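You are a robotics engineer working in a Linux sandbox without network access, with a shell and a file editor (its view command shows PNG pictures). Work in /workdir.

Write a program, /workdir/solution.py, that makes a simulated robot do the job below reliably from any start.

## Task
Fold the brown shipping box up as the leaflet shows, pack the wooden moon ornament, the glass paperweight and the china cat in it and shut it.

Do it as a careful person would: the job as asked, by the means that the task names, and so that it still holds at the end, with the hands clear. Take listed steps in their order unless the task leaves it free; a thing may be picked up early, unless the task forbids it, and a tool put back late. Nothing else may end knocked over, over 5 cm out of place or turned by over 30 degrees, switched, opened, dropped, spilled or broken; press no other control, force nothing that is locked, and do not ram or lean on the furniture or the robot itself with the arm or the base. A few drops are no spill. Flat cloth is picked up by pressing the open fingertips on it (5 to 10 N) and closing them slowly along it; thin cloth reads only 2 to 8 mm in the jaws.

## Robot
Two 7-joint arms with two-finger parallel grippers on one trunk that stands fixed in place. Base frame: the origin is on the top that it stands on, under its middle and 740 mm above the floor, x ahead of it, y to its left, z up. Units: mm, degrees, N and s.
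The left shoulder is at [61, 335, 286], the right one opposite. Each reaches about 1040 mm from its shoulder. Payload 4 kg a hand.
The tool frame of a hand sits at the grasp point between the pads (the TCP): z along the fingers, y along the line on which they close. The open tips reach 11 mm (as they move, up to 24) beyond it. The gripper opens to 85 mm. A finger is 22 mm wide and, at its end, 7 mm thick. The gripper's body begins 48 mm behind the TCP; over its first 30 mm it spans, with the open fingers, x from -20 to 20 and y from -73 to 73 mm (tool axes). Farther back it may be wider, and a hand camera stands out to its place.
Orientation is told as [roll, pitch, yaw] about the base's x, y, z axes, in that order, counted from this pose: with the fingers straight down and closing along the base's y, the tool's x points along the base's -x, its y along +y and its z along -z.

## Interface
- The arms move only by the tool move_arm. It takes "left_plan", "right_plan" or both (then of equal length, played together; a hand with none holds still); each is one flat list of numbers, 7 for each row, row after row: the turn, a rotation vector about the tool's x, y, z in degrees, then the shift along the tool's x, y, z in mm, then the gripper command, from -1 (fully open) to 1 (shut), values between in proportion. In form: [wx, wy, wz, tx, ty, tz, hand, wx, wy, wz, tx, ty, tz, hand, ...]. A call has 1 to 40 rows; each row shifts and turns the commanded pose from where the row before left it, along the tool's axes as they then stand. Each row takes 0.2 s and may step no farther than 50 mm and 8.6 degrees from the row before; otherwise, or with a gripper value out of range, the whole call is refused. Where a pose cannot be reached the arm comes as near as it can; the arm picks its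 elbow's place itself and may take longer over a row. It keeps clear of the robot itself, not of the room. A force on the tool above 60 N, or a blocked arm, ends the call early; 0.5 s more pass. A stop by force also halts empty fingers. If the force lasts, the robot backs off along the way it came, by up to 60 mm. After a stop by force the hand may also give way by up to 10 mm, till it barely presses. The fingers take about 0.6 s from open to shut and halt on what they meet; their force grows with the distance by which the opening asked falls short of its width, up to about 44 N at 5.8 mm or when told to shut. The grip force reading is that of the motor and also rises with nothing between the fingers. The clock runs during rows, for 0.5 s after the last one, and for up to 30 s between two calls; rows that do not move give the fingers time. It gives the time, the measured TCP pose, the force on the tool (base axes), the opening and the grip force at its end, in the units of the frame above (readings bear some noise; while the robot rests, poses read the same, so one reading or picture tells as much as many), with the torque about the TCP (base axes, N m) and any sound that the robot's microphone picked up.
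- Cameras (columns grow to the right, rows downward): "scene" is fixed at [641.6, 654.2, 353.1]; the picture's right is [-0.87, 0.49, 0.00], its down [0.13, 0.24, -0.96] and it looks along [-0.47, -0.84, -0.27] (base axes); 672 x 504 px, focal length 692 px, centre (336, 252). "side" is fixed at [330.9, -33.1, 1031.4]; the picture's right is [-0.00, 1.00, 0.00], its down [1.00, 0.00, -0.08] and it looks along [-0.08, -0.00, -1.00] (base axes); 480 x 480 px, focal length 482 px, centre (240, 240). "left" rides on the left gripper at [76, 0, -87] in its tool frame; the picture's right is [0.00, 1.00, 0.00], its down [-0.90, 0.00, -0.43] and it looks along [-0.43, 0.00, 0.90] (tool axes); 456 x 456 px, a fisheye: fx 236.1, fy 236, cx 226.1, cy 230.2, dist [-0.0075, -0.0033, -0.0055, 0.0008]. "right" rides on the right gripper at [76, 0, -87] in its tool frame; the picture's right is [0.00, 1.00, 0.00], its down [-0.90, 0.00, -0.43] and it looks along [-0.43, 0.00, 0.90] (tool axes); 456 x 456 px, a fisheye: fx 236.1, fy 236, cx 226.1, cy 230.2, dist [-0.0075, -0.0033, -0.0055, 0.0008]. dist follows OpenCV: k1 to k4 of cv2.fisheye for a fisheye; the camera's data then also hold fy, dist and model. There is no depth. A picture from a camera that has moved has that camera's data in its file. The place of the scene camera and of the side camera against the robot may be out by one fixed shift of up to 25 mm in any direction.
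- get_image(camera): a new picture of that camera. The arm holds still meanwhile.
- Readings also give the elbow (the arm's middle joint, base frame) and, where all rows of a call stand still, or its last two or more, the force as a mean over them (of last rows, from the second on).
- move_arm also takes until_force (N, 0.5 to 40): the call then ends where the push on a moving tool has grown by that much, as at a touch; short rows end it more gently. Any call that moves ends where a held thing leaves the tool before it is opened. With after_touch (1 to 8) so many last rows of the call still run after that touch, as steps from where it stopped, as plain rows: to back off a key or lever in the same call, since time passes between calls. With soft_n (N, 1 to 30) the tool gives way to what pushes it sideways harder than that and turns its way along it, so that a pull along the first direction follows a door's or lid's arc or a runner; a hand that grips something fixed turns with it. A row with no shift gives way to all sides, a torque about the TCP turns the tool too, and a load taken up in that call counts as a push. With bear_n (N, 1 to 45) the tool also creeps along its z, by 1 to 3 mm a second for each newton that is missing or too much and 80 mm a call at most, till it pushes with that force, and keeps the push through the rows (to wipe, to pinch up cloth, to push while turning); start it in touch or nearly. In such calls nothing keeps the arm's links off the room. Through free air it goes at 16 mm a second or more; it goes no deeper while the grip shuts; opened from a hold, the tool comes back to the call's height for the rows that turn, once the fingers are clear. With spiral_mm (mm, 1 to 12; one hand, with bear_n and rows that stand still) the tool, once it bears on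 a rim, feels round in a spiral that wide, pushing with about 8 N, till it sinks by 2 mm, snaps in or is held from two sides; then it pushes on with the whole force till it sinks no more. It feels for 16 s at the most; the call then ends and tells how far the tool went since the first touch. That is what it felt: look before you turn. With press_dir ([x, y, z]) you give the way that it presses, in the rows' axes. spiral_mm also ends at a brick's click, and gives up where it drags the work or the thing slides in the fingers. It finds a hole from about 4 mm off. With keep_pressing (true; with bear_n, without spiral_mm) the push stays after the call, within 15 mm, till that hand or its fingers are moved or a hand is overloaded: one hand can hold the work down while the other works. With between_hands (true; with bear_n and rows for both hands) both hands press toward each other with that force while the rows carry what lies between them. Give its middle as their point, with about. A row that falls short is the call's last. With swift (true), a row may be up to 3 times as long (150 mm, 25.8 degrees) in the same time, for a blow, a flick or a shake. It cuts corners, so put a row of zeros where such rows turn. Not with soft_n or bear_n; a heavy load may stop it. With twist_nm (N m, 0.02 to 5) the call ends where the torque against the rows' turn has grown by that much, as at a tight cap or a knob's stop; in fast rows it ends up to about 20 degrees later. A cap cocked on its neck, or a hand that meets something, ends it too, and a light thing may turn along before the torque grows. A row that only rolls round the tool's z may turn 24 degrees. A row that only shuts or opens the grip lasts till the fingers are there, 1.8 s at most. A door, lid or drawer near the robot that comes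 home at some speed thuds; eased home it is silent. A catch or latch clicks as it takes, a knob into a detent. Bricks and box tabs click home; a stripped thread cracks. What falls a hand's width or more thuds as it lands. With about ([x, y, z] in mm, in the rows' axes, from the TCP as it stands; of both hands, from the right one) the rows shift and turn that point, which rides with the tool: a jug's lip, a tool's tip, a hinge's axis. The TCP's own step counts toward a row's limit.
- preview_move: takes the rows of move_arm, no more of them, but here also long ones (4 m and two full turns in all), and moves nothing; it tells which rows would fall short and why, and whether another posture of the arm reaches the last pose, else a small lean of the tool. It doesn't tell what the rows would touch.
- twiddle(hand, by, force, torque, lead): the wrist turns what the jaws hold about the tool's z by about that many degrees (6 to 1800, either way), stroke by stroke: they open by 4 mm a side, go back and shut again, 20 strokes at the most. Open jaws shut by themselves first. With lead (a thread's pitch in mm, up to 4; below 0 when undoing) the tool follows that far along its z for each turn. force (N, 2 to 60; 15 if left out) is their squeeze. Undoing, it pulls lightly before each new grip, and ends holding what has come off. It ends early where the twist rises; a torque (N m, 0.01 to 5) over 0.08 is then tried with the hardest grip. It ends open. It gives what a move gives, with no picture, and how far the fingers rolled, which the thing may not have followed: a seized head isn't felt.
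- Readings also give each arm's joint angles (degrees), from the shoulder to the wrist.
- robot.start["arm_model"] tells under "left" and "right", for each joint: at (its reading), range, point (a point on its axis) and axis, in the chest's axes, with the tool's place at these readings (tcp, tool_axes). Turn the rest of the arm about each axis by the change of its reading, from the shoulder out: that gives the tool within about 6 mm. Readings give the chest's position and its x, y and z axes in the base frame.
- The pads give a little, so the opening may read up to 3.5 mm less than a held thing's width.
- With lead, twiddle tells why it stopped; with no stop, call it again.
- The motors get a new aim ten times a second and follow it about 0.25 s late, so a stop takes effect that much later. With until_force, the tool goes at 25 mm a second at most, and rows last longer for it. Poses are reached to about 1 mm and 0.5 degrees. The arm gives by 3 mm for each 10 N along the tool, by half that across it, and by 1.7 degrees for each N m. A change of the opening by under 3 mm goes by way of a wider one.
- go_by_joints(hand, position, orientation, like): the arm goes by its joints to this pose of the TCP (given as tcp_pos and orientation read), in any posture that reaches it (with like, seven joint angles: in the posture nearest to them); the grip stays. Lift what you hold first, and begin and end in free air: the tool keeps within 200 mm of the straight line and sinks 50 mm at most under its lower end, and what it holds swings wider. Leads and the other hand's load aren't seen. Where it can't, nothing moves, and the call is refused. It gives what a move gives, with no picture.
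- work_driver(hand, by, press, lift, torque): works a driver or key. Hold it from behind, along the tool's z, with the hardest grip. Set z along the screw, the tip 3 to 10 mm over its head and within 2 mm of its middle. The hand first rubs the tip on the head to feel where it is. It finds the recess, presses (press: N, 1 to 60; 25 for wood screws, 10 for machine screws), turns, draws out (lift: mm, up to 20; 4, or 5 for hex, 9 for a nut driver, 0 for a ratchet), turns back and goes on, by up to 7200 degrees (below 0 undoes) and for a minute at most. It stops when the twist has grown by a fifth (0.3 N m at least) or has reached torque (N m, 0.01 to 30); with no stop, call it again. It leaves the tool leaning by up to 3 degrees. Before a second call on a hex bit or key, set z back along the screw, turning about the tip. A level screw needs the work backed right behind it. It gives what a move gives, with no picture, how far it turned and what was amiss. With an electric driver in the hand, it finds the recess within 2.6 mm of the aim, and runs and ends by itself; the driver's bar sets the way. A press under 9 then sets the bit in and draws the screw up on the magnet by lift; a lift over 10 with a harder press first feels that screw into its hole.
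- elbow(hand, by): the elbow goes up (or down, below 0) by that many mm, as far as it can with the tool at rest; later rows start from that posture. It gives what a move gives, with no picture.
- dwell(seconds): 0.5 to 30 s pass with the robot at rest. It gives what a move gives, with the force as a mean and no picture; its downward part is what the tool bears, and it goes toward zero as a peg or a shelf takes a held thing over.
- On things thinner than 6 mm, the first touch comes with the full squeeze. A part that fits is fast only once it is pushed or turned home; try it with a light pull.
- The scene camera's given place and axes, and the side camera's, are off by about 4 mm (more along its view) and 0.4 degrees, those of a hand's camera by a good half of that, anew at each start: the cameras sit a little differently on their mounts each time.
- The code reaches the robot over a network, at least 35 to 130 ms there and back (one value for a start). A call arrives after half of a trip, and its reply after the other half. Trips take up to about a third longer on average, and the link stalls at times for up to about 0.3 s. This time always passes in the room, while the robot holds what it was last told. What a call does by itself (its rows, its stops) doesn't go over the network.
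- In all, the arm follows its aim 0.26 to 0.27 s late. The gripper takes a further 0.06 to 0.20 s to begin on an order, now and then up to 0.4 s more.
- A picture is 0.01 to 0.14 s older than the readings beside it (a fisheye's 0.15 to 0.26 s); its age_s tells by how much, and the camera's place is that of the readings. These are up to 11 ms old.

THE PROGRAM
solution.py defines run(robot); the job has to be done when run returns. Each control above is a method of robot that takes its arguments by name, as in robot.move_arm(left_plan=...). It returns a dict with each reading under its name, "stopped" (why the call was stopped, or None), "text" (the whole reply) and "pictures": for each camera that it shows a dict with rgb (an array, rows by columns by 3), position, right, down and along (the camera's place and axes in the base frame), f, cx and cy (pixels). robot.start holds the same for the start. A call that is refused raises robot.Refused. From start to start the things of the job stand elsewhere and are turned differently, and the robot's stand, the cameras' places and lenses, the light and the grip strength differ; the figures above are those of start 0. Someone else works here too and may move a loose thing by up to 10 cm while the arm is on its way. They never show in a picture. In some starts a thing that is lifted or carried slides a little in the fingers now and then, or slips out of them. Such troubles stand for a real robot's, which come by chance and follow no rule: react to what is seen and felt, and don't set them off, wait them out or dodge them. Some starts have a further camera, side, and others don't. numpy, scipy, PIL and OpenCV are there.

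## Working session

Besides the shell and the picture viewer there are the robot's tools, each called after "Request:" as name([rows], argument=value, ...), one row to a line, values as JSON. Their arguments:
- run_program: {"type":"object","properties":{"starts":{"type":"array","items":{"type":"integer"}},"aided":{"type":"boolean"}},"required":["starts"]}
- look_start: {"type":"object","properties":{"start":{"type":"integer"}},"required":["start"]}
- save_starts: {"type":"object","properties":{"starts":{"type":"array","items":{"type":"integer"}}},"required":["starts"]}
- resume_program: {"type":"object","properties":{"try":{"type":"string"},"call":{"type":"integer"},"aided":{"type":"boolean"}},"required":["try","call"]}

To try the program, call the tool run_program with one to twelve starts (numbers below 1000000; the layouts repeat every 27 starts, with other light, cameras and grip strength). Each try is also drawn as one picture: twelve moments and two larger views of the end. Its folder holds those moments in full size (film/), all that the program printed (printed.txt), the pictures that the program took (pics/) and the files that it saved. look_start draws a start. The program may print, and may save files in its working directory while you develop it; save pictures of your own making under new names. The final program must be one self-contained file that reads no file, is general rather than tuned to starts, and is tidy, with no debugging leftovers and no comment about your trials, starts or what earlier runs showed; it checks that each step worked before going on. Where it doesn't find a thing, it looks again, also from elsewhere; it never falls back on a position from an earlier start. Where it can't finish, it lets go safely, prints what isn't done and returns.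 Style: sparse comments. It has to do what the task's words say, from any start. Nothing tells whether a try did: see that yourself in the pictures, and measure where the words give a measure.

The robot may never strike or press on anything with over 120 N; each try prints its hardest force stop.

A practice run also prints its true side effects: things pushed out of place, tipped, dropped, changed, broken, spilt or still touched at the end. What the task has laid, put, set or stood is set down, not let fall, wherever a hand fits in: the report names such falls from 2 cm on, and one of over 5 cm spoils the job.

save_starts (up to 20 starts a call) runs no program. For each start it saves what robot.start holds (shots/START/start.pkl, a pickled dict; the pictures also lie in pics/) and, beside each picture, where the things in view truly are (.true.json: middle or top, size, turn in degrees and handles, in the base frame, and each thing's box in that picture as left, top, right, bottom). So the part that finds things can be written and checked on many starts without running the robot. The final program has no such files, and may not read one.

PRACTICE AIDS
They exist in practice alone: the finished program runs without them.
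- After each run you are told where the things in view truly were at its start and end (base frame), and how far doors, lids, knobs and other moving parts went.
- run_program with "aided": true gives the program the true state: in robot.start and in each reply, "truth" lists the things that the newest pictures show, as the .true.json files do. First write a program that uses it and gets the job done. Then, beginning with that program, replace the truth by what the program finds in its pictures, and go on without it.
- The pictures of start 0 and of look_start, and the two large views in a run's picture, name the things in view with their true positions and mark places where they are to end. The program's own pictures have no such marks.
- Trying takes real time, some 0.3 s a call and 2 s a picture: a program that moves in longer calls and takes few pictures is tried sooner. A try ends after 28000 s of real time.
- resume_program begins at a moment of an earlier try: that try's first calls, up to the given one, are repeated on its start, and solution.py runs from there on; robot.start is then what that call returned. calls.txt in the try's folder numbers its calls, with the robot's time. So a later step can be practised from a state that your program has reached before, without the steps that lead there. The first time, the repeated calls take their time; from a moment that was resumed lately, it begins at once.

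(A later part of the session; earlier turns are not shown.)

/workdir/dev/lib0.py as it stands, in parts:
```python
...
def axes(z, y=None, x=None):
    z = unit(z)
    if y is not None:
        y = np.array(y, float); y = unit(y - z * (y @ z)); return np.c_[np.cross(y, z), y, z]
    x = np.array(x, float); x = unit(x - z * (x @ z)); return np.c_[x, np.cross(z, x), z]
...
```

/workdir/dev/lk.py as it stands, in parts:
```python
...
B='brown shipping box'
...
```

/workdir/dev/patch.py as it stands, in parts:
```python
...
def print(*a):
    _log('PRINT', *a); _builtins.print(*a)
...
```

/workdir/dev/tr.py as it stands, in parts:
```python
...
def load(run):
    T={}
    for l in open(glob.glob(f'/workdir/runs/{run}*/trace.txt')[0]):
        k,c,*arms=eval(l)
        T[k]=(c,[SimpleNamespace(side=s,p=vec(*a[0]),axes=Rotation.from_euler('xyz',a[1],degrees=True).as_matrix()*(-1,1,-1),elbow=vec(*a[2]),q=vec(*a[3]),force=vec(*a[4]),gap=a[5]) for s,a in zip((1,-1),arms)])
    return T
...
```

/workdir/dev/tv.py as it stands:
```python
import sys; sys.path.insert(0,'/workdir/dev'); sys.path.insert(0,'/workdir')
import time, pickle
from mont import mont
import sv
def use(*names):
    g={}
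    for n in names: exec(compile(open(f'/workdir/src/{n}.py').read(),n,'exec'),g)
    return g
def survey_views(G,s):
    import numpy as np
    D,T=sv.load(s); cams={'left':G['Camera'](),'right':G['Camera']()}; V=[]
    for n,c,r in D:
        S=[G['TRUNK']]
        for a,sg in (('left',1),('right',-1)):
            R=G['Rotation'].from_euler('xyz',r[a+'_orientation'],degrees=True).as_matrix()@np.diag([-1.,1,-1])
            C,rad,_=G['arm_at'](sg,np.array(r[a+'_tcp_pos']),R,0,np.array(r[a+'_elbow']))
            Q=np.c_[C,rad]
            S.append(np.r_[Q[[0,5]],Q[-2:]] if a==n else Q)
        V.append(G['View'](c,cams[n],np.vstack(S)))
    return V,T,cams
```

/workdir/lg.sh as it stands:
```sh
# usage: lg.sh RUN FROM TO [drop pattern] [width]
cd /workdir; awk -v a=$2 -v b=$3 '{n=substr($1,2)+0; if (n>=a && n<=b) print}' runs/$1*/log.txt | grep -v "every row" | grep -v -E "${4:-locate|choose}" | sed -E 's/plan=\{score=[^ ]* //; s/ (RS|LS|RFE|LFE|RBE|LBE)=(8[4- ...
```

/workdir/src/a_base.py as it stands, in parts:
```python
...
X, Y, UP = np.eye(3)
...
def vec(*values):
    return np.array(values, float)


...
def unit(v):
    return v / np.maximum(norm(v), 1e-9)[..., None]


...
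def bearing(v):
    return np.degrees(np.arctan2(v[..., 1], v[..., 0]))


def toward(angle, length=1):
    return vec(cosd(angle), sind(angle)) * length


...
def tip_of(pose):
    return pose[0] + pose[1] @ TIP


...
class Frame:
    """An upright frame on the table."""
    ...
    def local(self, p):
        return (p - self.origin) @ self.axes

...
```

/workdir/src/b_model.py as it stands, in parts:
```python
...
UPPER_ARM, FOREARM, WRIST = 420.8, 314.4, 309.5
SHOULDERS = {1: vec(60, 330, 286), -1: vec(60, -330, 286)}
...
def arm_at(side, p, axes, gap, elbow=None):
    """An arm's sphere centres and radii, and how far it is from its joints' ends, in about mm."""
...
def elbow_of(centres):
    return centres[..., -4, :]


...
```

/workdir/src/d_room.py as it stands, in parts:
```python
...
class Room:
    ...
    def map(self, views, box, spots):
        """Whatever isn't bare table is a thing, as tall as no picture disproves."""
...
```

View /workdir/m1.png

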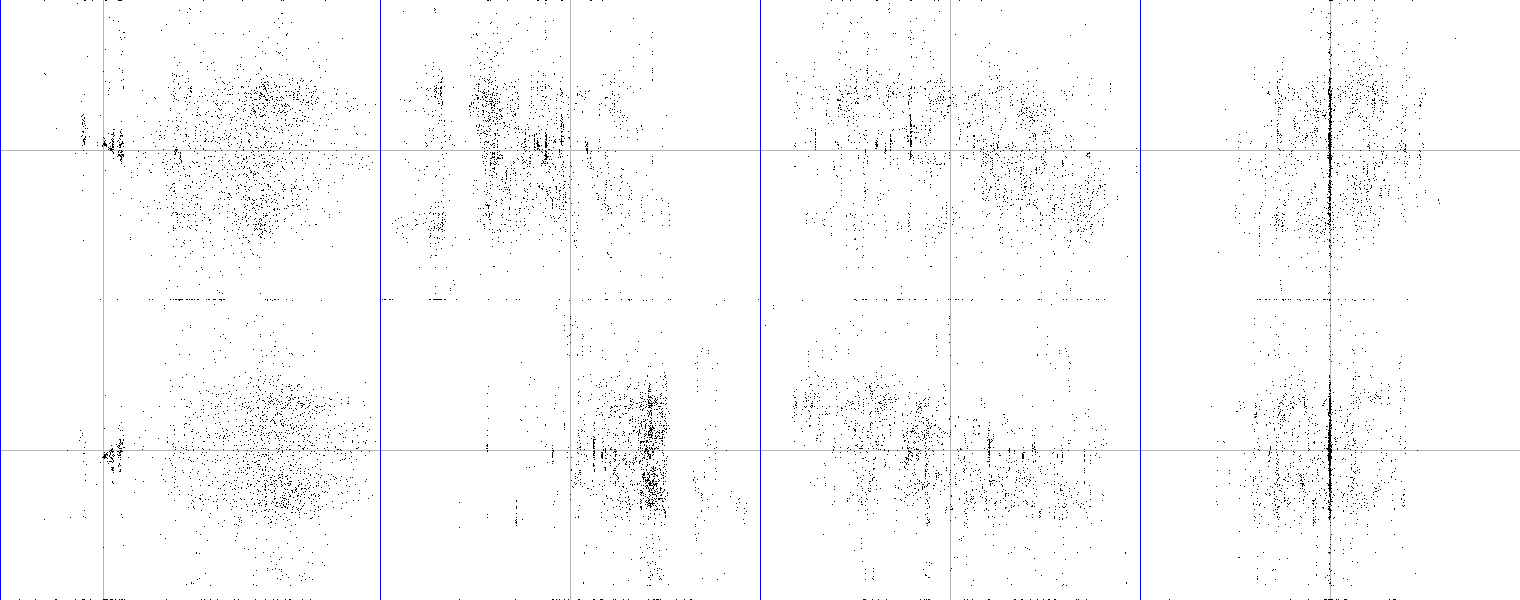

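```bash
cd /workdir/dev; cat > sw2.py <<'EOF'
from tr import *
out=[]
for d in sorted(glob.glob('/workdir/runs/07*')):
    T=load(d.split('/')[-1]); prev=None
    for k,(c,arms) in T.items():
        offs=[]
        for x in arms:
            sh=SHOULDERS[x.side]; w=x.p-WRIST*x.axes[:,2]; across=unit(np.cross(UP,unit(w-sh)))
            offs.append((x.elbow-elbow_of(arm_at(x.side,x.p,x.axes,0)[0]))@across)
        if c=='elbow':
            i=np.argmax(np.abs(np.array(offs)-prev)); out.append(f'{prev[i]:.0f}>{offs[i]:.0f}')
        prev=offs
print(len(out),' '.join(out[:150]))
import pickle
S=pickle.load(open('/workdir/shots/0/start.pkl','rb')); print(S['arm_model']['left'])
EOF
python3 sw2.py; grep -l go_by_joints /workdir/runs/*/calls.txt | head
```

```text
197 -81>-46 127>50 -65>-36 -65>-38 -80>-65 -75>-45 -71>-60 65>49 65>43 -135>-45 -79>-62 -84>-50 -81>-21 117>51 -66>-26 116>51 72>46 -82>-54 -193>-63 -75>-58 -70>-44 -70>-57 -71>-60 -60>-23 98>44 -235>-54 155>52 -187>-46 128>47 -211>-71 132>48 -88>-45 -119>-45 -84>-58 -104>-40 -70>-48 145>33 86>67 74>54 122>67 99>52 96>88 179>55 121>49 116>36 90>29 142>54 93>45 85>42 108>63 158>59 121>50 -125>-60 -66>-19 -78>-48 108>9 -67>-47 -98>-53 -59>-38 -74>-51 -99>-49 64>49 -131>-48 -158>-28 158>9 88>23 -102>-41 -63>-30 74>59 -173>-42 -115>-42 93>55 93>63 -90>-58 -97>-49 98>44 111>68 -61>-41 68>44 -289>-65 73>52 128>34 100>64 75>48 -102>-31 94>57 -108>-66 115>53 -118>-57 -289>-62 -89>-47 -88>-75 -129>-59 81>58 -73>-54 98>62 -129>-52 70>19 76>66 -305>-94 -92>-60 -62>-45 -24>-26 -263>-263 -26>-26 -299>-301 -301>-301 -3>-3 -301>-301 -0>-3 99>67 67>67 -42>-45 -265>-265 3>3 -4>-4 23>27 1>1 81>65 65>65 -42>-40 -37>-33 -266>-266 -33>-33 4>4 4>4 -300>-300 30>26 -300>-300 70>59 -300>-300 -38>-36 -263>-264 6>6 -6>-6 29>25 -4>-4 77>49 -262>-262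 -262>-262 -275>-213 -266>-265 -31>-31 -31>-31 -260>-212 -220>-211 -236>-214 1>1 6>4 4>4
{'at': [8.98, 17.63, -25.12, 81.31, 7.45, 82.69, 146.0], 'range': [[-175.0, 175.0], [-126.0, 126.0], [-175.0, 175.0], [2.0, 145.0], [-175.0, 175.0], [-117.0, 117.0], [-175.0, 175.0]], 'point': [[60.0, 330.0, -128.3], [60.8, 335.3, 0.0], [124.8, 331.7, 200.5], [184.3, 316.4, 401.9], [352.2, 195.5, 376.2], [439.2, 136.6, 362.7], [439.1, 136.4, 195.3]], 'axis': [[0.0, 0.0, -1.0], [0.156, 0.9878, 0.0], [0.2992, -0.0473, 0.953], [0.5409, 0.8312, -0.1286], [0.8222, -0.5548, -0.1271], [0.5593, 0.829, 0.0], [0.0001, -0.0001, -1.0]], 'slides': [False, False, False, False, False, False, False], 'tcp': [439.1, 136.4, 53.2], 'tool_axes': [[-1.0, 0.0002, -0.0001], [0.0002, 1.0, -0.0001], [0.0001, -0.0001, -1.0]]}
```

```bash
cd /workdir; sh lg.sh 070_start77 215 330 "choose|locate" 250 | head -30; echo; sh lg.sh 070_start62 520 620 "choose|locate" 250 | head -40
```

```text
#227 442s ear force=(-0,-0,-0) 
#231 453s upright force=(-5,-2,0) TRUE [15 -148 1.0 RFE=-30 LFE=97 RBE=-30 LBE=-27]
#238 461s DONE left front ear in [16 -149 1.1 RFE=-28 LFE=101 RBE=-29 LBE=-28] TRUE [16 -148 1.0 RFE=-30 LFE=97 RBE=-30 LBE=-27]
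#238 461s options step=right front ear in least=0 now=0 best=() 
#238 461s plan step=right front ear in margin=16.4 side=1 work={yaw=0 lean=(26,0)} help={spot=(0,30) yaw=180 lean=(-20,0)}} 
#250 481s ear force=(0,-0,-0) 
#251 482s move_arm left(row 3: the arm would meet the robot's body; short by 11.0 mm and 0.0 degrees)
#255 491s move_arm left(row 3: the arm would meet the robot's body; short by 12.0 mm and 0.0 degrees)
#256 493s upright force=(3,-0,0) TRUE [15 -148 1.0 RFE=96 LFE=97 RBE=-30 LBE=-27]
#263 501s DONE right front ear in [16 -149 1.0 RFE=101 LFE=101 RBE=-30 LBE=-25] TRUE [15 -148 1.0 RFE=96 LFE=97 RBE=-30 LBE=-27]
#263 501s options step=right back ear in least=0 now=1.7 best=() 
#263 501s plan step=right back ear in margin=11.7 side=1 work={yaw=270 lean=(10,-10)} help={spot=(0,-30) yaw=180 lean=(-14,14)}} 
#276 523s ear force=(1,0,0) 
#280 535s upright force=(6,4,15) TRUE [15 -148 1.0 RFE=96 LFE=97 RBE=83 LBE=-27]
#287 542s DONE right back ear in [16 -148 0.8 RFE=101 LFE=103 RBE=71 LBE=-28] TRUE [15 -148 1.0 RS=76 RFE=96 LFE=97 RBE=83 LBE=-27]
#287 542s options step=left back ear in least=0 now=40 best=(((110,-135,60),0)) 
#294 560s slide place=(110,-135,60) stop=(110,-135,60) margin=20.0 side=1 work={spot=(102,0) turn=180 lean=0} help={spot=0}} 
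#302 574s plan step=left back ear in margin=20.0 side=-1 work={yaw=180 lean=(0,26)} help={spot=(0,-150) yaw=270 lean=(0,0)}} 
#318 602s ear force=(-0,0,0) 
#322 613s upright force=(-2,1,0) TRUE [116 -132 58.0 RFE=96 LFE=97 RBE=83]
#329 621s DONE left back ear in [117 -132 58.1 RFE=101 LFE=103 RBE=71 LBE=80] TRUE [116 -132 58.0 RFE=96 LFE=97 RBE=83]
#329 621s options step=raising the front least=0 now=0 best=() 
#329 621s plan step=raising the front margin=20.0 side=-1 work={hand=1 yaw=-90 lean=-10} help={spot=(0,25) yaw=180 lean=(0,0)}} 

#527 990s PRINT While raising the back: there is no free way for the hands.
#531 993s FAILED raising the back [418 -214 89.8 RFE=98 LFE=102 LBE=81 FW=90 WT=86 IW=90 BW=7 FL=95 RW=50 LW=46] TRUE [416 -214 90.0 FW=89 WT=82 IW=97 BW=8 LID=-1 FL=95 RW=47 LW=45]
#531 993s options step=raising the back least=0 now=0 best=() 
#531 993s plan step=raising the back margin=19.2 side=1 work={x=35 grip=180 yaw=90 tilt=14} help={spot=(-35,-20) yaw=270 lean=(0,0)}} 
#553 1034s FAILED raising the back [422 -214 89.6 RFE=98 LFE=102 LBE=81 FW=87 WT=84 IW=90 BW=16 FL=95 RW=54 LW=48] TRUE [420 -214 90.0 FW=89 WT=82 IW=97 BW=6 LID=14 FL=95 RW=47 LW=45]
#553 1034s options step=raising the back least=0 now=0 best=() 
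#553 1034s plan step=raising the back margin=19.0 side=1 work={x=0 grip=180 yaw=90 tilt=14} help={spot=(0,-20) yaw=270 lean=(-20,0)}} 
#573 1072s FAILED raising the back [422 -214 89.5 RFE=98 LFE=102 LBE=81 FW=89 WT=83 IW=90 BW=17 FL=97 RW=56 LW=53] TRUE [421 -214 90.0 FW=89 WT=82 IW=97 BW=6 LID=15 FL=95 RW=47 LW=45]
#573 1072s options step=raising the back least=0 now=0 best=() 
#573 1072s plan step=raising the back margin=19.2 side=1 work={x=35 grip=180 yaw=90 tilt=14} help={spot=(-35,-20) yaw=270 lean=(0,0)}} 
#593 1111s FAILED raising the back [424 -213 89.5 RFE=98 LFE=102 LBE=81 FW=89 WT=82 IW=90 BW=18 FL=98 RW=57 LW=57] TRUE [423 -214 90.0 FW=89 WT=82 IW=97 BW=6 LID=15 FL=95 RW=47 LW=45]
#593 1111s options step=raising the back least=0 now=0 best=() 
#593 1111s plan step=raising the back margin=19.2 side=1 work={x=35 grip=180 yaw=-90 tilt=14} help={spot=(-35,-20) yaw=270 lean=(0,0)}} 
#613 1149s FAILED raising the back [425 -213 89.3 RFE=98 LFE=102 LBE=80 FW=89 WT=82 IW=90 BW=16 FL=99 RW=55 LW=61] TRUE [424 -214 90.0 FW=89 WT=82 IW=97 BW=6 LID=15 FL=95 RW=47 LW=45]
#613 1149s PRINT Stopped, as repeated tries failed. Not done: raising the back, packing the wooden moon ornament, packing the glass paperweight, packing the china cat, lid, tucking the wings in, shutting the lid.
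#615 1156s END TRUE [424 -214 90.0 FW=89 WT=82 IW=97 BW=6 LID=15 FL=95 RW=47 LW=45] cpu 274
```

```bash
cd /workdir; sh lg.sh 070_start77 330 420 "choose" 230 | cut -c1-200 | awk '!/move_arm|preview/ || n++<8' | head -30; cd dev; python3 tr.py 070_start77 333 336 340 345 350 352 | grep -v "^[0-9]" | awk 'NR%2==0'; sh ../lg.sh 070_start62 490 528 "choose" 200 | head -20
```

```text
#338 643s locate box=[117 -132 58.2 RFE=101 LFE=103 RBE=72 LBE=80] share=0.96 TRUE [116 -132 58.0 RFE=96 LFE=97 RBE=83]
#344 649s locate box=[117 -132 58.3 RFE=101 LFE=103 RBE=72 LBE=80] share=0.98 TRUE [116 -132 58.0 RFE=96 LFE=97 RBE=83]
#353 662s front edge y=-162 force=0.05 push=15.6 ground=4.1 
#365 680s locate box=[118 -133 58.7 RFE=101 LFE=103 RBE=73 LBE=80 FW=48 WT=2 IW=1] share=0.53 TRUE [116 -134 58.0 RFE=96 LFE=97 RBE=83]
#365 680s locate box=[118 -134 58.4 RFE=102 LFE=103 RBE=74 LBE=80 WT=2 IW=1] share=0.98 TRUE [116 -134 58.0 RFE=96 LFE=97 RBE=83]
#365 680s FAILED raising the front [118 -134 58.4 RFE=102 LFE=103 RBE=74 LBE=80 WT=2 IW=1] TRUE [116 -134 58.0 RFE=96 LFE=97 RBE=83]
#365 680s options step=raising the front least=0 now=0 best=() 
#365 680s plan step=raising the front margin=12.9 side=-1 work={hand=1 yaw=-90 lean=0} help={spot=(0,50) yaw=180 lean=(0,0)}} 
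#369 687s locate box=[117 -134 58.4 RFE=102 LFE=103 RBE=74 LBE=80 WT=2 IW=1] share=0.97 TRUE [116 -134 58.0 RFE=96 LFE=97 RBE=83]
#375 693s locate box=[118 -135 58.2 RFE=101 LFE=103 RBE=74 LBE=80 WT=2 IW=1] share=0.93 TRUE [116 -134 58.0 RFE=96 LFE=97 RBE=83]
#381 702s front edge y=-168 force=4.4 push=6.4 ground=0.41 
#384 708s move_arm right(row 1: joint 4 at its end; short by 4.0 mm and 2.0 degrees)
#394 728s locate box=[117 -136 59.0 RFE=101 LFE=103 RBE=74 LBE=80 FW=41 WT=2 IW=1] share=0.73 TRUE [116 -136 59.0 RFE=96 LFE=97 RBE=83 FW=29 WT=40 IW=3]
#394 728s locate box=[116 -135 59.0 RFE=101 LFE=103 RBE=74 LBE=80 FW=41 WT=2 IW=1] share=0.73 TRUE [116 -136 59.0 RFE=96 LFE=97 RBE=83 FW=29 WT=40 IW=3]
#394 728s DONE raising the front [116 -135 59.0 RFE=101 LFE=103 RBE=74 LBE=80 FW=41 WT=2 IW=1] TRUE [116 -136 59.0 RFE=96 LFE=97 RBE=83 FW=29 WT=40 IW=3]
#394 728s options step=rolling the front over least=0 now=3.0 best=() 
#394 728s plan step=rolling the front over margin=9.0 side=1 work={x=0 yaw=-90 tilt=0} help={spot=(0,100) yaw=180 lean=(-14,14)}} 
#397 738s preview_move right(row 33: joint 6, 7 at its end; short by 7.0 mm and 7.0 degrees; other)
#399 740s preview_move right(row 33: joint 6, 7 at its end; short by 7.0 mm and 7.0 degrees; other)
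#402 742s preview_move right(row 33: joint 6, 7 at its end; short by 7.0 mm and 7.0 degrees; other)
#404 744s preview_move right(row 33: joint 6, 7 at its end; short by 7.0 mm and 7.0 degrees; other)
#407 745s preview_move right(row 33: joint 6, 7 at its end; short by 7.0 mm and 7.0 degrees; other)
#408 745s preview_move right(row 33: joint 6, 7 at its end; short by 7.0 mm and 7.0 degrees; other)
#411 749s preview_move right(row 33: joint 6, 7 at its end; short by 7.0 mm and 7.0 degrees; other)
    [ 301. -182.  211.] yaw -27 [ 8. -3.] F [ 0. -0.  0.] q [ 63.   9.  44. 119. -14.  61. -39.] elbow [  98. -270.  703.] off [-15.  36.   0.]
    [ 306. -197.  133.] yaw -32 [ 8. -5.] F [ 1. -0.  0.] q [ 50.  19.  38. 128. -25.  48. -25.] elbow [ 158. -226.  682.] off [-16.  64.  -8.]
    [ 306. -197.  133.] yaw -32 [ 8. -5.] F [ 0.  1. -1.] q [ 50.  19.  38. 128. -25.  48. -25.] elbow [ 154. -228.  684.] off [-20.  61.  -5.]
    [ 309. -200.   16.] yaw -28 [ 9. -4.] F [ 0. -0. -0.] q [ 36.  37.  22. 132. -44.  29.  -3.] elbow [ 268. -181.  618.] off [-23.  64. -10.]
    [ 296. -191.   14.] yaw -28 [10. -4.] F [ 0.  0. -1.] q [ 38.  37.  21. 133. -45.  28.  -4.] elbow [ 263. -177.  622.] off [-26.  58.  -5.]
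    [ 293. -189.   14.] yaw -28 [10. -4.] F [-0. -1.  0.] q [ 38.  37.  21. 133. -46.  27.  -5.] elbow [ 263. -178.  618.] off [-24.  56.  -9.]
#494 924s locate box=[411 -210 91.9 RFE=98 LFE=102 LBE=82 FW=86 WT=87 IW=90 RW=52 LW=44] share=0.96 TRUE [410 -212 91.0 FW=89 WT=82 IW=97 RW=47 LW=45]
#498 932s edge beyond=-3.7 give=15.8 ground=0.91 force=20.2 
#508 952s locate box=[416 -213 90.1 RFE=98 LFE=102 LBE=82 FW=86 WT=87 IW=90 FL=104 RW=52 LW=44] share=0.98 TRUE [415 -214 90.0 FW=89 WT=82 IW=97 FL=102 RW=47 LW=45]
#508 952s locate box=[416 -213 90.1 RFE=98 LFE=102 LBE=81 FW=85 WT=86 IW=90 FL=104 RW=53 LW=44] share=0.98 TRUE [415 -214 90.0 FW=89 WT=82 IW=97 FL=102 RW=47 LW=45]
#508 952s DONE flap [416 -213 90.1 RFE=98 LFE=102 LBE=81 FW=85 WT=86 IW=90 FL=104 RW=53 LW=44] TRUE [415 -214 90.0 FW=89 WT=82 IW=97 FL=102 RW=47 LW=45]
#508 952s options step=raising the back least=0 now=0 best=() 
#508 952s plan step=raising the back margin=19.4 side=1 work={x=35 grip=180 yaw=90 tilt=0} help={spot=(-35,-20) yaw=270 lean=(-14,-14)}} 
#514 967s locate box=[416 -214 89.8 RFE=98 LFE=102 LBE=81 FW=89 WT=86 IW=90 FL=105 RW=52 LW=45] share=0.94 TRUE [415 -214 90.0 FW=89 WT=82 IW=97 FL=102 RW=47 LW=45]
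#515 967s preview_move left(row 15: the arm would meet the other arm; short by 5.0 mm and 3.0 degrees; other)
#520 973s locate box=[415 -214 89.9 RFE=98 LFE=102 LBE=81 FW=89 WT=86 IW=90 FL=106 RW=52 LW=47] share=0.93 TRUE [415 -214 90.0 FW=89 WT=82 IW=97 FL=102 RW=47 LW=45]
#527 990s PRINT While raising the back: there is no free way for the hands.
```

```bash
cd /workdir/dev; cat > tb.py <<'EOF'
"""tb.py RUN x y yaw CALLS.. : tips and forces in the box's frame"""
from tr import *
T=load(sys.argv[1]); B=Frame(*map(float,sys.argv[2:5]))
for k in range(int(sys.argv[5]),int(sys.argv[6])+1):
    if k in T:
        print(k,T[k][0][:5],*[f"| {B.local(tip_of((x.p,x.axes)))} F{B.axes.T@x.force} g{x.gap:.0f}" for x in T[k][1]])
EOF
python3 tb.py 070_start77 116 -135 59 376 392; grep -h -E "DONE raising the front|FAILED raising the front" ../runs/06[89]*/log.txt ../runs/07*/log.txt | sed -E 's/.*TRUE//; s/ (RS|LS)=[0-9]+//g'; python3 lk.py 070_start77 375p 394p
```

```text
376 move_ | [ 1. 49.  2.] F[ 9.  6. 44.] g0 | [  42. -199.    0.] F[ 1.  0. -0.] g85
377 move_ | [ 0. 49.  2.] F[10.  7. 44.] g0 | [  42. -200.  -12.] F[1. 1. 2.] g85
378 move_ | [-0. 49.  2.] F[10.  6. 43.] g0 | [  42. -190.  -12.] F[-1.  1.  0.] g85
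379 move_ | [-0. 49.  2.] F[10.  6. 43.] g0 | [  42. -188.  -12.] F[-0.  1.  0.] g85
380 move_ | [-0. 49.  2.] F[ 9.  5. 43.] g0 | [  42. -186.  -12.] F[-0. -1. -1.] g85
381 move_ | [-0. 48.  2.] F[ 8.  6. 43.] g0 | [  42. -186.  -12.] F[-1. -4. -0.] g85
382 move_ | [-0. 48.  2.] F[ 9.  5. 43.] g0 | [  43. -183.    9.] F[-1. -9.  1.] g85
383 move_ | [-1. 48.  2.] F[ 8.  7. 42.] g0 | [  47. -182.    2.] F[-1. -6.  1.] g86
384 move_ | [-1. 49.  2.] F[ 8.  6. 43.] g0 | [  47. -182.    2.] F[-1. -7.  1.] g86
385 move_ | [-1. 49.  2.] F[ 8.  7. 43.] g0 | [  44. -182.    1.] F[  1. -14.   3.] g85
386 move_ | [-1. 49.  2.] F[ 7.  6. 43.] g0 | [  42. -124.   51.] F[-0. -5.  3.] g85
387 move_ | [-2. 49.  2.] F[ 8.  6. 43.] g0 | [ 42. -86.  51.] F[ 0. -3.  3.] g85
388 dwell | [-2. 49.  2.] F[ 7.  6. 42.] g0 | [ 42. -86.  51.] F[ 1. -2.  2.] g85
389 move_ | [-2. 49.  3.] F[ 8.  6. 43.] g0 | [  41. -189.   45.] F[ 0.  1. -0.] g85
390 move_ | [-2. 48.  3.] F[ 7.  6. 42.] g0 | [  41. -189.  110.] F[-1.  1.  0.] g85
391 move_ | [ 1. 49. 23.] F[-0. -0.  0.] g0 | [  41. -189.  109.] F[ 0. -1. -1.] g85
392 move_ | [  1.  49. 108.] F[-0.  0.  0.] g0 | [  41. -189.  109.] F[-0. -1.  0.] g85
 [327 -143 -170.0 RFE=89 LFE=87 RBE=90 LBE=87 FW=46 WT=16 IW=1]
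 [176 97 -4.0 RFE=88 LFE=90 RBE=93 LBE=90 FW=45 WT=2 IW=1]
 [56 122 137.0 RFE=77 LFE=86 RBE=89 LBE=87]
 [56 122 136.0 RFE=77 LFE=86 RBE=89 LBE=88 FW=1]
 [54 119 135.0 RFE=79 LFE=86 RBE=89 LBE=93 FW=45 WT=9 IW=1]
 [285 299 146.0 RFE=86 LFE=89 RBE=89 LBE=86 FW=49 WT=2 IW=1]
 [65 108 149.0 RFE=86 LFE=55 RBE=86 LBE=86]
 [65 107 149.0 RFE=86 LFE=54 RBE=85 LBE=86]
 [58 99 149.0 RFE=86 LFE=55 RBE=85 LBE=86]
 [59 99 148.0 RFE=86 LFE=55 RBE=85 LBE=86 FW=1 WT=3 IW=2]
 [57 97 147.0 RFE=86 LFE=55 RBE=85 LBE=86 WT=4 IW=3]
 [345 467 124.0 RFE=90 LFE=93 RBE=92 LBE=87 FW=48 WT=1 IW=1]
 [53 98 143.0 RFE=87 LFE=91 RBE=81 LBE=95 FW=10 WT=42]
 [53 98 143.0 RFE=87 LFE=91 RBE=80 LBE=95 FW=25 WT=46 IW=1]
 [288 60 12.0 RFE=87 LFE=88 RBE=86 LBE=86 FW=45 WT=15 IW=1]
 [52 166 75.0 RFE=88 LFE=87 RBE=84 LBE=91 FW=30 WT=35 IW=1]
 [254 -3 10.0 RFE=88 LFE=88 RBE=85 LBE=90 FW=44 WT=19 IW=1]
 [56 98 146.0 RFE=87 LFE=93 RBE=82 LBE=78 IW=-1]
 [56 96 146.0 RFE=87 LFE=93 RBE=82 LBE=80 FW=26 WT=40 IW=3]
 [285 -7 -169.0 RFE=90 LFE=86 RBE=83 LBE=88 FW=28 WT=39 IW=1]
 [311 98 -62.0 RFE=90 LFE=88 RBE=87 LBE=88 FW=47 WT=3 IW=1]
 [87 -127 54.0 RFE=96 LFE=95 RBE=87 LBE=86 FW=48 WT=1 IW=1]
 [331 189 137.0 RFE=86 LFE=88 RBE=91 LBE=89 FW=48 WT=1 IW=1]
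 [81 165 110.0 RFE=90 LFE=86 RBE=86 LBE=87 FW=48 WT=1 IW=1]
 [116 -134 58.0 RFE=96 LFE=97 RBE=83 LBE=86]
 [116 -136 59.0 RFE=96 LFE=97 RBE=83 LBE=86 FW=29 WT=40 IW=3]
```

View /workdir/m1.png

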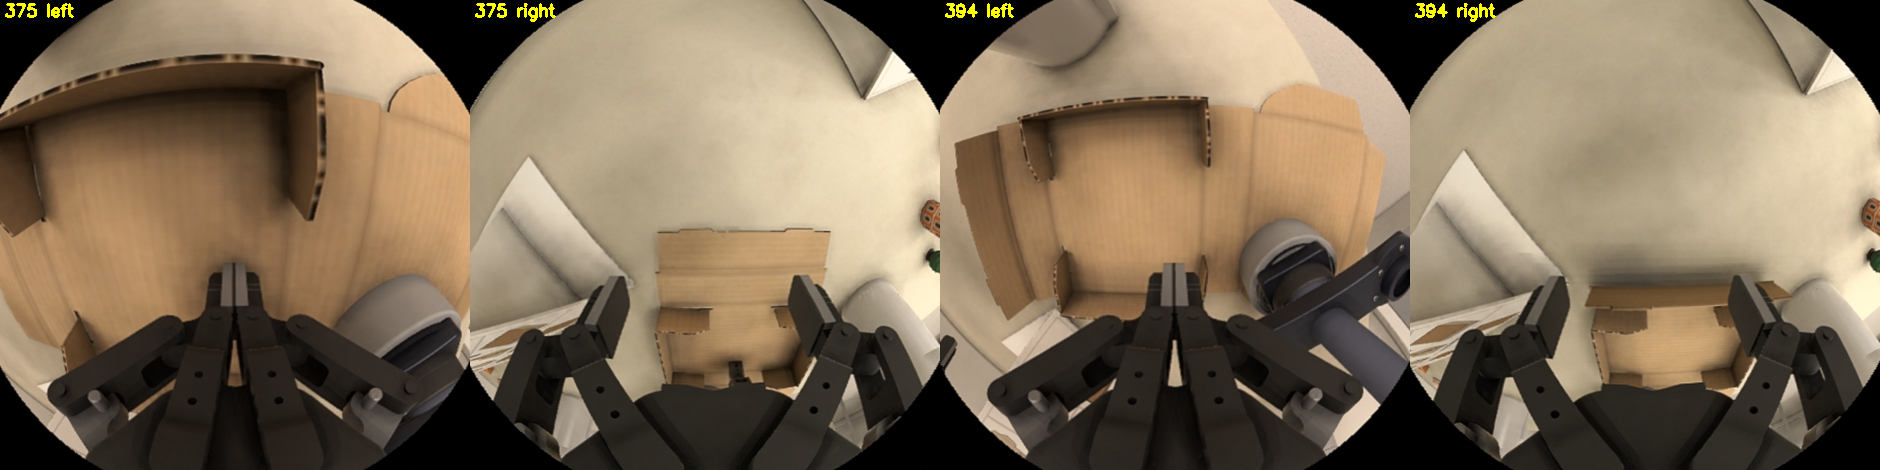

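```bash
cd /workdir; for s in 55 62 59; do echo == $s; awk '/(DONE|FAILED) raising the front/{p=1} p&&/roll|rim |DONE|FAILED|PRINT/{print} /DONE locking/{exit}' runs/070_start$s/log.txt | sed -E 's/ \[[^]]*\] TRUE/ TRUE/; s/ (RS|LS|RBE|LBE)=[0-9]+//g; s/TRUE \[[-0-9]+ [-0-9]+ [-0-9.]+/[/; s/ [0-9]+s / /; s/roll at=//' | awk '/DONE rolling/{q=1} q||/DONE|FAIL/' | cut -c1-110; done
```

```text
== 55
#229 DONE raising the front [ RFE=90 LFE=86 FW=28 WT=39 IW=1]
#253 DONE rolling the front over [ RFE=90 LFE=86 FW=28 WT=39]
#264 (-86,34) force=(0,-0,0) gap=41.8 [ RFE=90 LFE=86 FW=24 WT=41 IW=2]
#266 (-62,50) force=(1,-6,6) gap=43.1 [ RFE=90 LFE=86 FW=39 WT=65 IW=3]
#267 (-38,47) force=(1,-9,17) gap=43.7 [ RFE=109 LFE=90 FW=60 WT=104 IW=3]
#268 (-39,35) force=(3,-8,16) gap=44.5 [ RFE=106 LFE=88 FW=57 WT=106 IW=3]
#269 (-43,18) force=(1,-23,23) gap=47.9 [ RFE=88 LFE=87 FW=26 WT=127 IW=-4]
#269 PRINT While locking the front: the inner wall jammed.
#274 FAILED locking the front [ RFE=90 LFE=86 FW=28 WT=64 IW=1]
#285 (-86,34) force=(-0,-3,0) gap=43.8 [ RFE=90 LFE=88 FW=73 WT=69 IW=2]
#287 (-62,50) force=(0,-2,2) gap=43.8 [ RFE=90 LFE=88 FW=70 WT=85 IW=2]
#288 (-38,47) force=(-0,-2,2) gap=40.5 [ RFE=90 LFE=89 FW=86 WT=90 IW=3]
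#289 (-39,35) force=(1,-1,5) gap=42.1 [ RFE=90 LFE=90 FW=88 WT=98 IW=10]
#290 (-43,18) force=(1,1,6) gap=43.2 [ RFE=90 LFE=90 FW=88 WT=98 IW=36]
#291 (-49,5) force=(-0,2,4) gap=42.2 [ RFE=90 LFE=90 FW=88 WT=98 IW=52]
#292 (-53,4) force=(-0,3,3) gap=37.3 [ RFE=90 LFE=90 FW=89 WT=98 IW=58]
#293 (-57,4) force=(-0,6,2) gap=29.0 [ RFE=90 LFE=90 FW=89 WT=98 IW=60]
#294 (-68,6) force=(1,7,1) gap=21.7 [ RFE=90 LFE=90 FW=88 WT=87 IW=76]
#295 (-68,6) force=(0,4,1) gap=17.7 [ RFE=90 LFE=90 FW=89 WT=78 IW=91]
#296 (-68,11) force=(-2,-0,-4) gap=9.4 [ tilt=1 RFE=90 LFE=90 FW=90 WT=71 IW=110 BW=1]
#304 rim z=49.3 force=(-4,1,24) clicks=2 [ RFE=90 LFE=90 FW=91 WT=94 IW=85]
#309 DONE locking the front [ RFE=90 LFE=90 FW=89 WT=94 IW=85]
== 62
#339 DONE raising the front [ RFE=96 LFE=95 FW=48 WT=1 IW=1]
#364 DONE rolling the front over [ RFE=89 LFE=89 FW=51 WT=49 IW=42]
#375 (-86,34) force=(0,-2,-1) gap=42.2 [ RFE=90 LFE=90 FW=90 WT=49 IW=42]
#377 (-62,50) force=(-0,-1,2) gap=43.6 [ RFE=90 LFE=90 FW=87 WT=53 IW=42]
#378 (-38,47) force=(1,-2,1) gap=42.9 [ RFE=90 LFE=90 FW=85 WT=55 IW=46]
#379 (-39,35) force=(0,-1,1) gap=42.3 [ RFE=90 LFE=90 FW=85 WT=65 IW=53]
#380 (-43,18) force=(0,1,2) gap=42.3 [ RFE=89 LFE=90 FW=85 WT=72 IW=68]
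#381 (-49,5) force=(-1,2,0) gap=42.9 [ RFE=89 LFE=90 FW=87 WT=79 IW=74]
#382 (-53,4) force=(-1,4,-1) gap=36.3 [ RFE=90 LFE=90 FW=88 WT=79 IW=78]
#383 (-57,4) force=(-0,7,0) gap=29.8 [ RFE=90 LFE=90 FW=88 WT=79 IW=78]
#384 (-68,6) force=(-2,2,1) gap=9.1 [ RFE=90 LFE=90 FW=90 WT=70 IW=110]
#385 (-68,6) force=(-3,-0,0) gap=9.1 [ RFE=90 LFE=90 FW=90 WT=71 IW=109]
#394 rim z=48.2 force=(-1,8,24) clicks=2 [ RFE=90 LFE=90 FW=89 WT=83 IW=96]
#399 DONE locking the front [ RFE=90 LFE=90 FW=89 WT=83 IW=96]
== 59
#219 DONE raising the front [ RFE=90 LFE=88 FW=47 WT=3 IW=1]
#243 DONE rolling the front over [ RFE=90 LFE=88 FW=50 WT=49 IW=38]
#257 (-86,34) force=(0,-2,-0) gap=42.4 [ RFE=90 LFE=90 FW=90 WT=49 IW=38]
#259 (-62,50) force=(-0,-1,2) gap=42.4 [ RFE=90 LFE=89 FW=84 WT=57 IW=39]
#260 (-38,47) force=(0,-2,2) gap=42.8 [ RFE=90 LFE=89 FW=84 WT=57 IW=43]
#261 (-39,35) force=(-1,-1,2) gap=42.8 [ RFE=90 LFE=89 FW=84 WT=68 IW=48]
#262 (-43,18) force=(0,1,3) gap=42.8 [ RFE=89 LFE=89 FW=85 WT=73 IW=65]
#263 (-49,5) force=(1,2,1) gap=42.8 [ RFE=90 LFE=90 FW=88 WT=89 IW=65]
#264 (-53,4) force=(0,3,0) gap=36.6 [ RFE=90 LFE=90 FW=88 WT=89 IW=69]
#265 (-57,4) force=(1,6,0) gap=28.5 [ RFE=90 LFE=90 FW=88 WT=89 IW=73]
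#266 (-68,6) force=(-1,2,3) gap=9.2 [ RFE=90 LFE=90 FW=90 WT=72 IW=109]
#267 (-68,6) force=(-1,2,3) gap=9.2 [ RFE=90 LFE=90 FW=90 WT=72 IW=108]
#275 rim z=47.7 force=(-1,3,27) clicks=2 [ RFE=90 LFE=90 FW=89 WT=87 IW=92]
#280 DONE locking the front [ RFE=90 LFE=90 FW=89 WT=88 IW=92]
```

```bash
cd /workdir/dev; python3 tb.py 070_start62 420 -214 90 521 551 | cut -c1-120; python3 lk.py 070_start62 531p 553p
```

```text
521 move_ | [ 35. 267.  10.] F[0. 0. 1.] g30 | [-35. -17.   5.] F[-1.  6. 26.] g0
522 move_ | [ 35. 268.  10.] F[0. 2. 1.] g3 | [-35. -18.   5.] F[-1.  5. 24.] g0
523 move_ | [ 35. 226. 119.] F[ 2. -2. -3.] g3 | [-35. -18.   5.] F[-2.  4. 24.] g0
524 dwell | [ 35. 226. 119.] F[ 0. -3. -4.] g3 | [-35. -18.   5.] F[-2.  4. 25.] g0
525 move_ | [ 35. 258.  63.] F[-2. -3. -2.] g3 | [-35. -18.   5.] F[-1.  4. 24.] g0
526 move_ | [ 36. 259.  62.] F[-0. -0. -0.] g30 | [-35. -18.   5.] F[-1.  5. 25.] g0
527 move_ | [ 36. 239. 113.] F[-1.  0. -0.] g30 | [-35. -18.   5.] F[-1.  4. 24.] g0
528 move_ | [ 36. 238. 112.] F[-0. -1.  0.] g30 | [-34. -18.  34.] F[-0.  0. -0.] g0
529 move_ | [ 36. 239. 112.] F[ 0.  0. -1.] g30 | [-33. -17. 108.] F[ 1. -0.  0.] g0
533 move_ | [ 35. 266. 110.] F[-0.  0.  0.] g30 | [-35. -17. 111.] F[-1.  1.  0.] g0
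534 elbow | [ 35. 266. 110.] F[-0. -0. -0.] g30 | [-35. -16. 110.] F[-0.  0.  0.] g0
535 elbow | [ 35. 266. 110.] F[-0.  0. -0.] g30 | [-35. -16. 110.] F[ 0. -0.  0.] g0
539 move_ | [ 35. 266. 110.] F[-1.  0.  0.] g30 | [-35. -18.  16.] F[ 1. -0. -0.] g0
540 move_ | [ 35. 266. 110.] F[-0.  0.  0.] g30 | [-35. -16.   3.] F[-0.  0.  1.] g0
541 move_ | [ 35. 266. 110.] F[-0.  0. -0.] g30 | [-35. -18.   3.] F[-1.  6. 25.] g0
545 move_ | [ 35. 293. 125.] F[ 0.  0. -1.] g0 | [-35. -18.   3.] F[-1.  5. 24.] g0
546 elbow | [ 35. 293. 125.] F[-0. -0. -1.] g0 | [-35. -18.   3.] F[-1.  6. 24.] g0
547 move_ | [ 35.  76. 172.] F[-0.  0.  0.] g0 | [-35. -21.   3.] F[-0.  2. 24.] g0
548 dwell | [ 35.  76. 172.] F[-0. -1. -0.] g0 | [-35. -21.   3.] F[-1.  2. 25.] g0
549 move_ | [ 36. 270. 158.] F[-0. -0.  1.] g0 | [-35. -21.   3.] F[-1.  1. 25.] g0
550 move_ | [ 36. 270. 158.] F[ 0.  0. -1.] g0 | [-35. -18.  31.] F[-1.  0. -0.] g0
551 move_ | [ 36. 270. 158.] F[-0.  0. -1.] g0 | [-34. -18. 110.] F[ 0. -1.  0.] g0
```

View /workdir/m1.png

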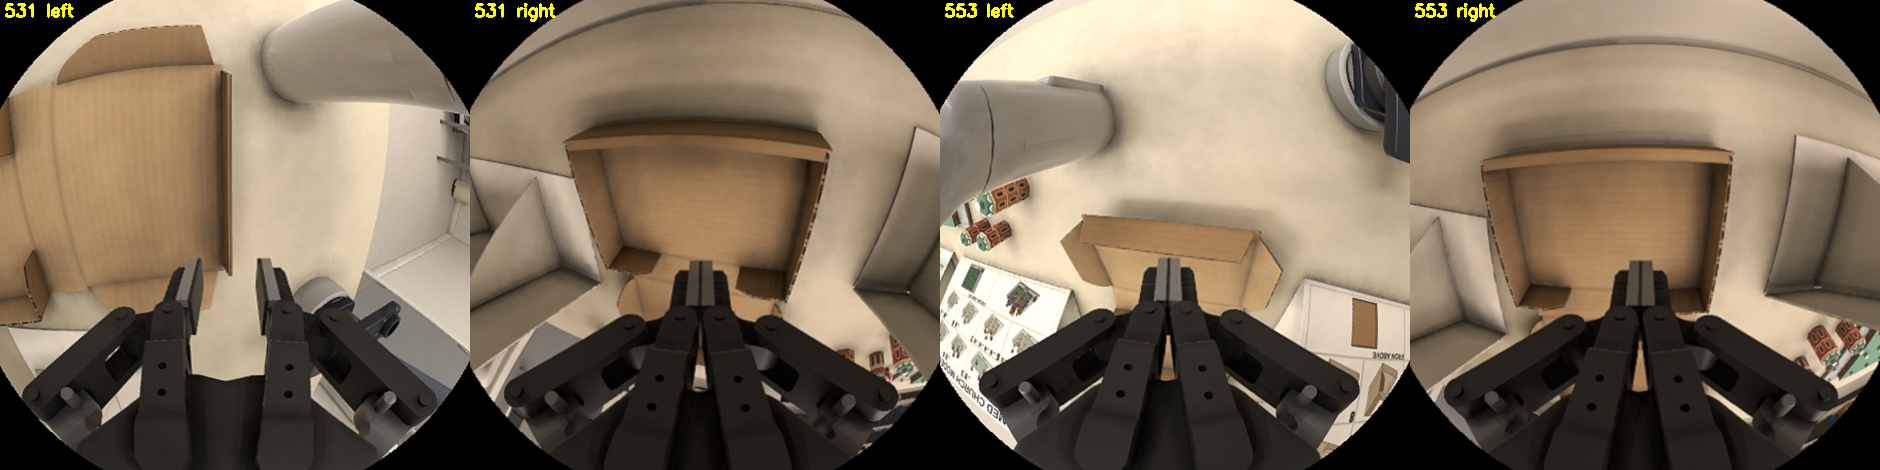

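```bash
cd /workdir/dev; cat mock.py | head -80; sh ../lg.sh 070_start59 425 470 "choose|locate" 200 | head -14
```

```text
"""Kinematic dry run of the planner on saved surveys: python3 mock.py 29 35"""
from tv import *
G=use('a_base','b_model','c_sight','d_room','e_robot','f_plan','g_steps','h_job'); globals().update(G)
np.set_printoptions(precision=0,suppress=True,linewidth=200)
import os
def fmt(v):
    if isinstance(v,SimpleNamespace): return '{'+' '.join(f'{k}={fmt(x)}' for k,x in vars(v).items() if k!='cost')+'}'
    if isinstance(v,(float,np.floating)): return f'{v:.0f}'
    if isinstance(v,(tuple,list,np.ndarray)): return '('+','.join(fmt(x) for x in v)+')'
    return str(v)
class Mock(Job):
    def __init__(s,start):
        import glob; s.saved=(sorted(glob.glob(f'/workdir/runs/*_start{start}/room.pkl')) or [0])[-1] if start>=54 else 0
        D,T=sv.load(48 if s.saved else start); s.start=start
        super().__init__(SimpleNamespace(start=D[-1][2])); s.rows=0; s.worst={}; s.quiet=set(); s.log=[]
    def survey(s):
        if s.saved:
            R=pickle.load(open(s.saved,'rb')); s.box=Box(*R['box']); s.room.things=R['things'].astype(np.float32)*2-R.get('off',0); s.room.front=R['front']; s.room.rear=R.get('rear',-150)
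            for o,p in zip(s.ornaments,R['ornaments']): o.place=p and Frame(*p)
            s.update_room(); s.trail=[s.box]; s.spots=[o.place.origin for o in s.ornaments if o.place]; return
        V,T,cams=survey_views(G,s.start); t=T['brown shipping box']; s.box=Box(*t['centre'][:2],t['yaw']); learn_colours(V,s.box)
        for o in s.ornaments: o.place=Frame(*T[o.name]['centre'][:2],T[o.name]['yaw'])
        if os.environ.get('AWAY'):
            s.room.map(V,s.box,[o.place.origin for o in s.ornaments])
            for o,p in zip(s.ornaments,eval(os.environ['AWAY'])): o.place=Frame(*p,0)
            s.update_room()
        else: s.room.map(V,s.box,[o.place.origin for o in s.ornaments])
        s.trail=[s.box]; s.spots=[o.place.origin for o in s.ornaments]
    def note(s,tag,**k):
        if tag in ('plan','options','slide','carry'): s.log.append(f'{tag} '+' '.join(fmt(v) for v in k.values()) if tag!='slide' or '-v' in sys.argv else f"slide   {fmt(k['stop'])} m{k['plan'].margin:.0f}")
        if tag in('plan','carry'): s.step=k.get('step',len(s.log)); s.margins=getattr(s,'margins',[])+[round(k['plan'].margin)]
        if tag=='slide': s.trail.append(s.box.moved(k['stop']))
    def play(s,paths,rest=2,**o):
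        n=max(map(len,paths.values())); s.rows+=n+rest+3
        for a,p in paths.items():
            for (u,A),(v,B) in zip([a.aim]+p,p): assert norm(v-u)<50 and norm(twist(A,B))<8.6,(norm(v-u),norm(twist(A,B)))
            m,C,r=s.room.margin(a.side,*stacked(p),a.gap); b=s.arms[-a.side]
            if b not in paths: m=np.minimum(m,apart(C,r,*b.spheres()))
            key=getattr(s,'step','-')
            if m.min()<-12 and '-v' in sys.argv: k=m.argmin(); d=s.room.distance(C[k])-r; s.log.append(f'LOW {a.name} {m.min():.0f} at {fmt(tip_of(p[k]))} {k}/{len(p)} room {d.min():.0f}@{d.argmin()} slack {arm_at(a.side,*p[k],0)[2]:.0f} {sys._getframe(1).f_code.co_name} {sys._getframe(2).f_code.co_name}')
            s.worst[key]=min(s.worst.get(key,99),m.min())
            a.aim=a.pose=p[-1]; a.elbow=elbow_of(arm_at(a.side,*a.pose,0)[0]); a.gap=a.opening if not a.carrying else a.gap
        return False
    def touch(s,a,pose,**k): s.move(a,pose); return 0
    def grip(s,a,g):
        a.opening=g; a.gap=g or (46 if tip_of(a.aim)[2]<15 else 3)
    def dwell(s,t): s.rows+=5*t
    def routes(s,legs,card):
        r=super().routes(legs,card)
        if not r and '-v' in sys.argv: s.log.append('NOROUTE '+' '.join(f'{a.name} {fmt(as_state(a.side,a.aim))}->{fmt(as_state(a.side,p))}' for a,p in legs))
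        return r
    def reaches(s,p): return True
    def look(s,*a): return []
    def locate(s,v,far=False): return 0
    def sight(s,o,v): return o.place
def _perform(step,s,plan):
    w,h=s.arms[plan.side],s.arms[-plan.side]
    if isinstance(step,TuckWings): s.play({a:between(a.aim,[s.box.pose(p) for p in step.path(y)]) for a,y in ((w,plan.work),(h,plan.help))}); return
    if step.help: s.move(h,s.box.pose(step.hold_pose(plan.help)))
    s.move(w,*[s.box.pose(p) for p in step.path(plan.work)])
for c in (Crease,Ear,FrontUp,RollOver,LockFront,BackUp,Preclose,TuckWings,Shut): c.perform=_perform; c.done=lambda s,j:True
if __name__=='__main__':
    verbose='-v' in sys.argv
    for st in [int(a) for a in sys.argv[1:] if a!='-v']:
        t0=time.time(); j=Mock(st); G['Job']=lambda r:j; print('==',st,st%27); run(None)
        if verbose: print('\n'.join(j.log))
        else: print('\n'.join(l for l in j.log if l.startswith(('options','slide'))).replace('\nslide  ',' >')[:1200])
        from plot import plot; cv2.imwrite(f'/tmp/mock{st}.png',plot(G,j.room,j.trail,j.spots,f'{st} L{st%27}'))
        print('margins',j.margins); print('worst',[round(v) for v in j.worst.values()],'rows',j.rows,'cpu',round(time.time()-t0))
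#425 791s preview_move right(row 20: joint 1, 7 at its end; short by 20.0 mm and 2.0 degrees; other)
#428 793s preview_move right(row 20: joint 1, 7 at its end; short by 20.0 mm and 2.0 degrees; other)
#429 793s preview_move right(row 20: joint 1, 7 at its end; short by 20.0 mm and 2.0 degrees; other)
#430 793s preview_move right(row 22: joint 1, 7 at its end; short by 12.0 mm and 0.0 degrees; other)
#433 796s preview_move right(row 22: joint 1, 7 at its end; short by 12.0 mm and 0.0 degrees; other)
#434 796s preview_move right(row 22: joint 1, 7 at its end; short by 12.0 mm and 0.0 degrees; other)
#435 796s preview_move right(row 22: joint 1, 7 at its end; short by 12.0 mm and 0.0 degrees; other)
#438 798s preview_move right(row 22: joint 1, 7 at its end; short by 12.0 mm and 0.0 degrees; other)
#439 798s preview_move right(row 22: joint 1, 7 at its end; short by 12.0 mm and 0.0 degrees; other)
#439 798s PRINT While packing the wooden moon ornament: there is no free way for the hands.
#444 804s sight name=wooden moon ornament share=0.88 place=[242 -517 18] TRUE [242.0, -515.0, 14.0] -162.0 0
#444 804s FAILED packing the wooden moon ornament [314 99 299.9 FW=91 WT=80 IW=91 BW=42 FL=101 RW=46 LW=46] TRUE [317 98 -60.0 FW=89 WT=87 IW=92 BW=42 FL=96 RW=47 LW=48]
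#444 804s options step=packing the wooden moon ornament least=0 now=0 best=() 
#444 804s carry margin=20.0 side=-1 work={yaw=0 lean=12} help={spot=0}} yaw=270 
```

```bash
cd /workdir/dev; cat > po.py <<'EOF'
from tr import *
def posture(side, pose):
    p, axes = pose
    elbow = elbow_of(arm_at(side, p, axes, 0)[0]); wrist = p - WRIST * axes[:, 2]
    heading = bearing(wrist - SHOULDERS[side]); across = vec(*toward(heading + 90), 0)
    upper, fore, along = unit(elbow - SHOULDERS[side]), unit(wrist - elbow), axes[:, 2]
    hinge = np.cross(fore, along); hinge = unit(hinge * np.sign(hinge @ across))
    def angle(a, b, about): return np.degrees(np.arctan2(np.cross(a, b) @ about, a @ b))
    return vec(-heading, angle(UP, upper, across), 0, angle(upper, fore, across), angle(across, hinge, fore), angle(fore, along, hinge), angle(hinge, -axes[:, 1], along))
n=0
for run in ('070_start59','070_start73'):
  for k,(c,arms) in load(run).items():
    for x in arms:
        if abs(x.q[2])<1.5 and k%9==0 and n<14: print(x.side,x.q,posture(x.side,(x.p,x.axes))); n+=1
EOF
python3 po.py
```

```text
-1 [ 44.  38.   1.  90. -17.  36.  -3.] [-44.  38.   0.  90.  16.  36.   4.]
1 [24.  4.  1. 94. -0. 82. 38.] [23.  3.  0. 94.  0. 82. 37.]
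1 [  5.  36.  -1. 120.   2.  23.  38.] [  6.  36.   0. 120.   1.  23.  39.]
1 [ 19.  38.   1. 116.   8.  37.  18.] [ 19.  38.   0. 116.   8.  37.  17.]
1 [ 18.  26.  -1. 111.   6.  54.  20.] [ 20.  25.   0. 111.   6.  54.  20.]
-1 [ 68.  30.   0. 130.  -0.  21. -21.] [-68.  30.   0. 130.  -0.  21.  21.]
```

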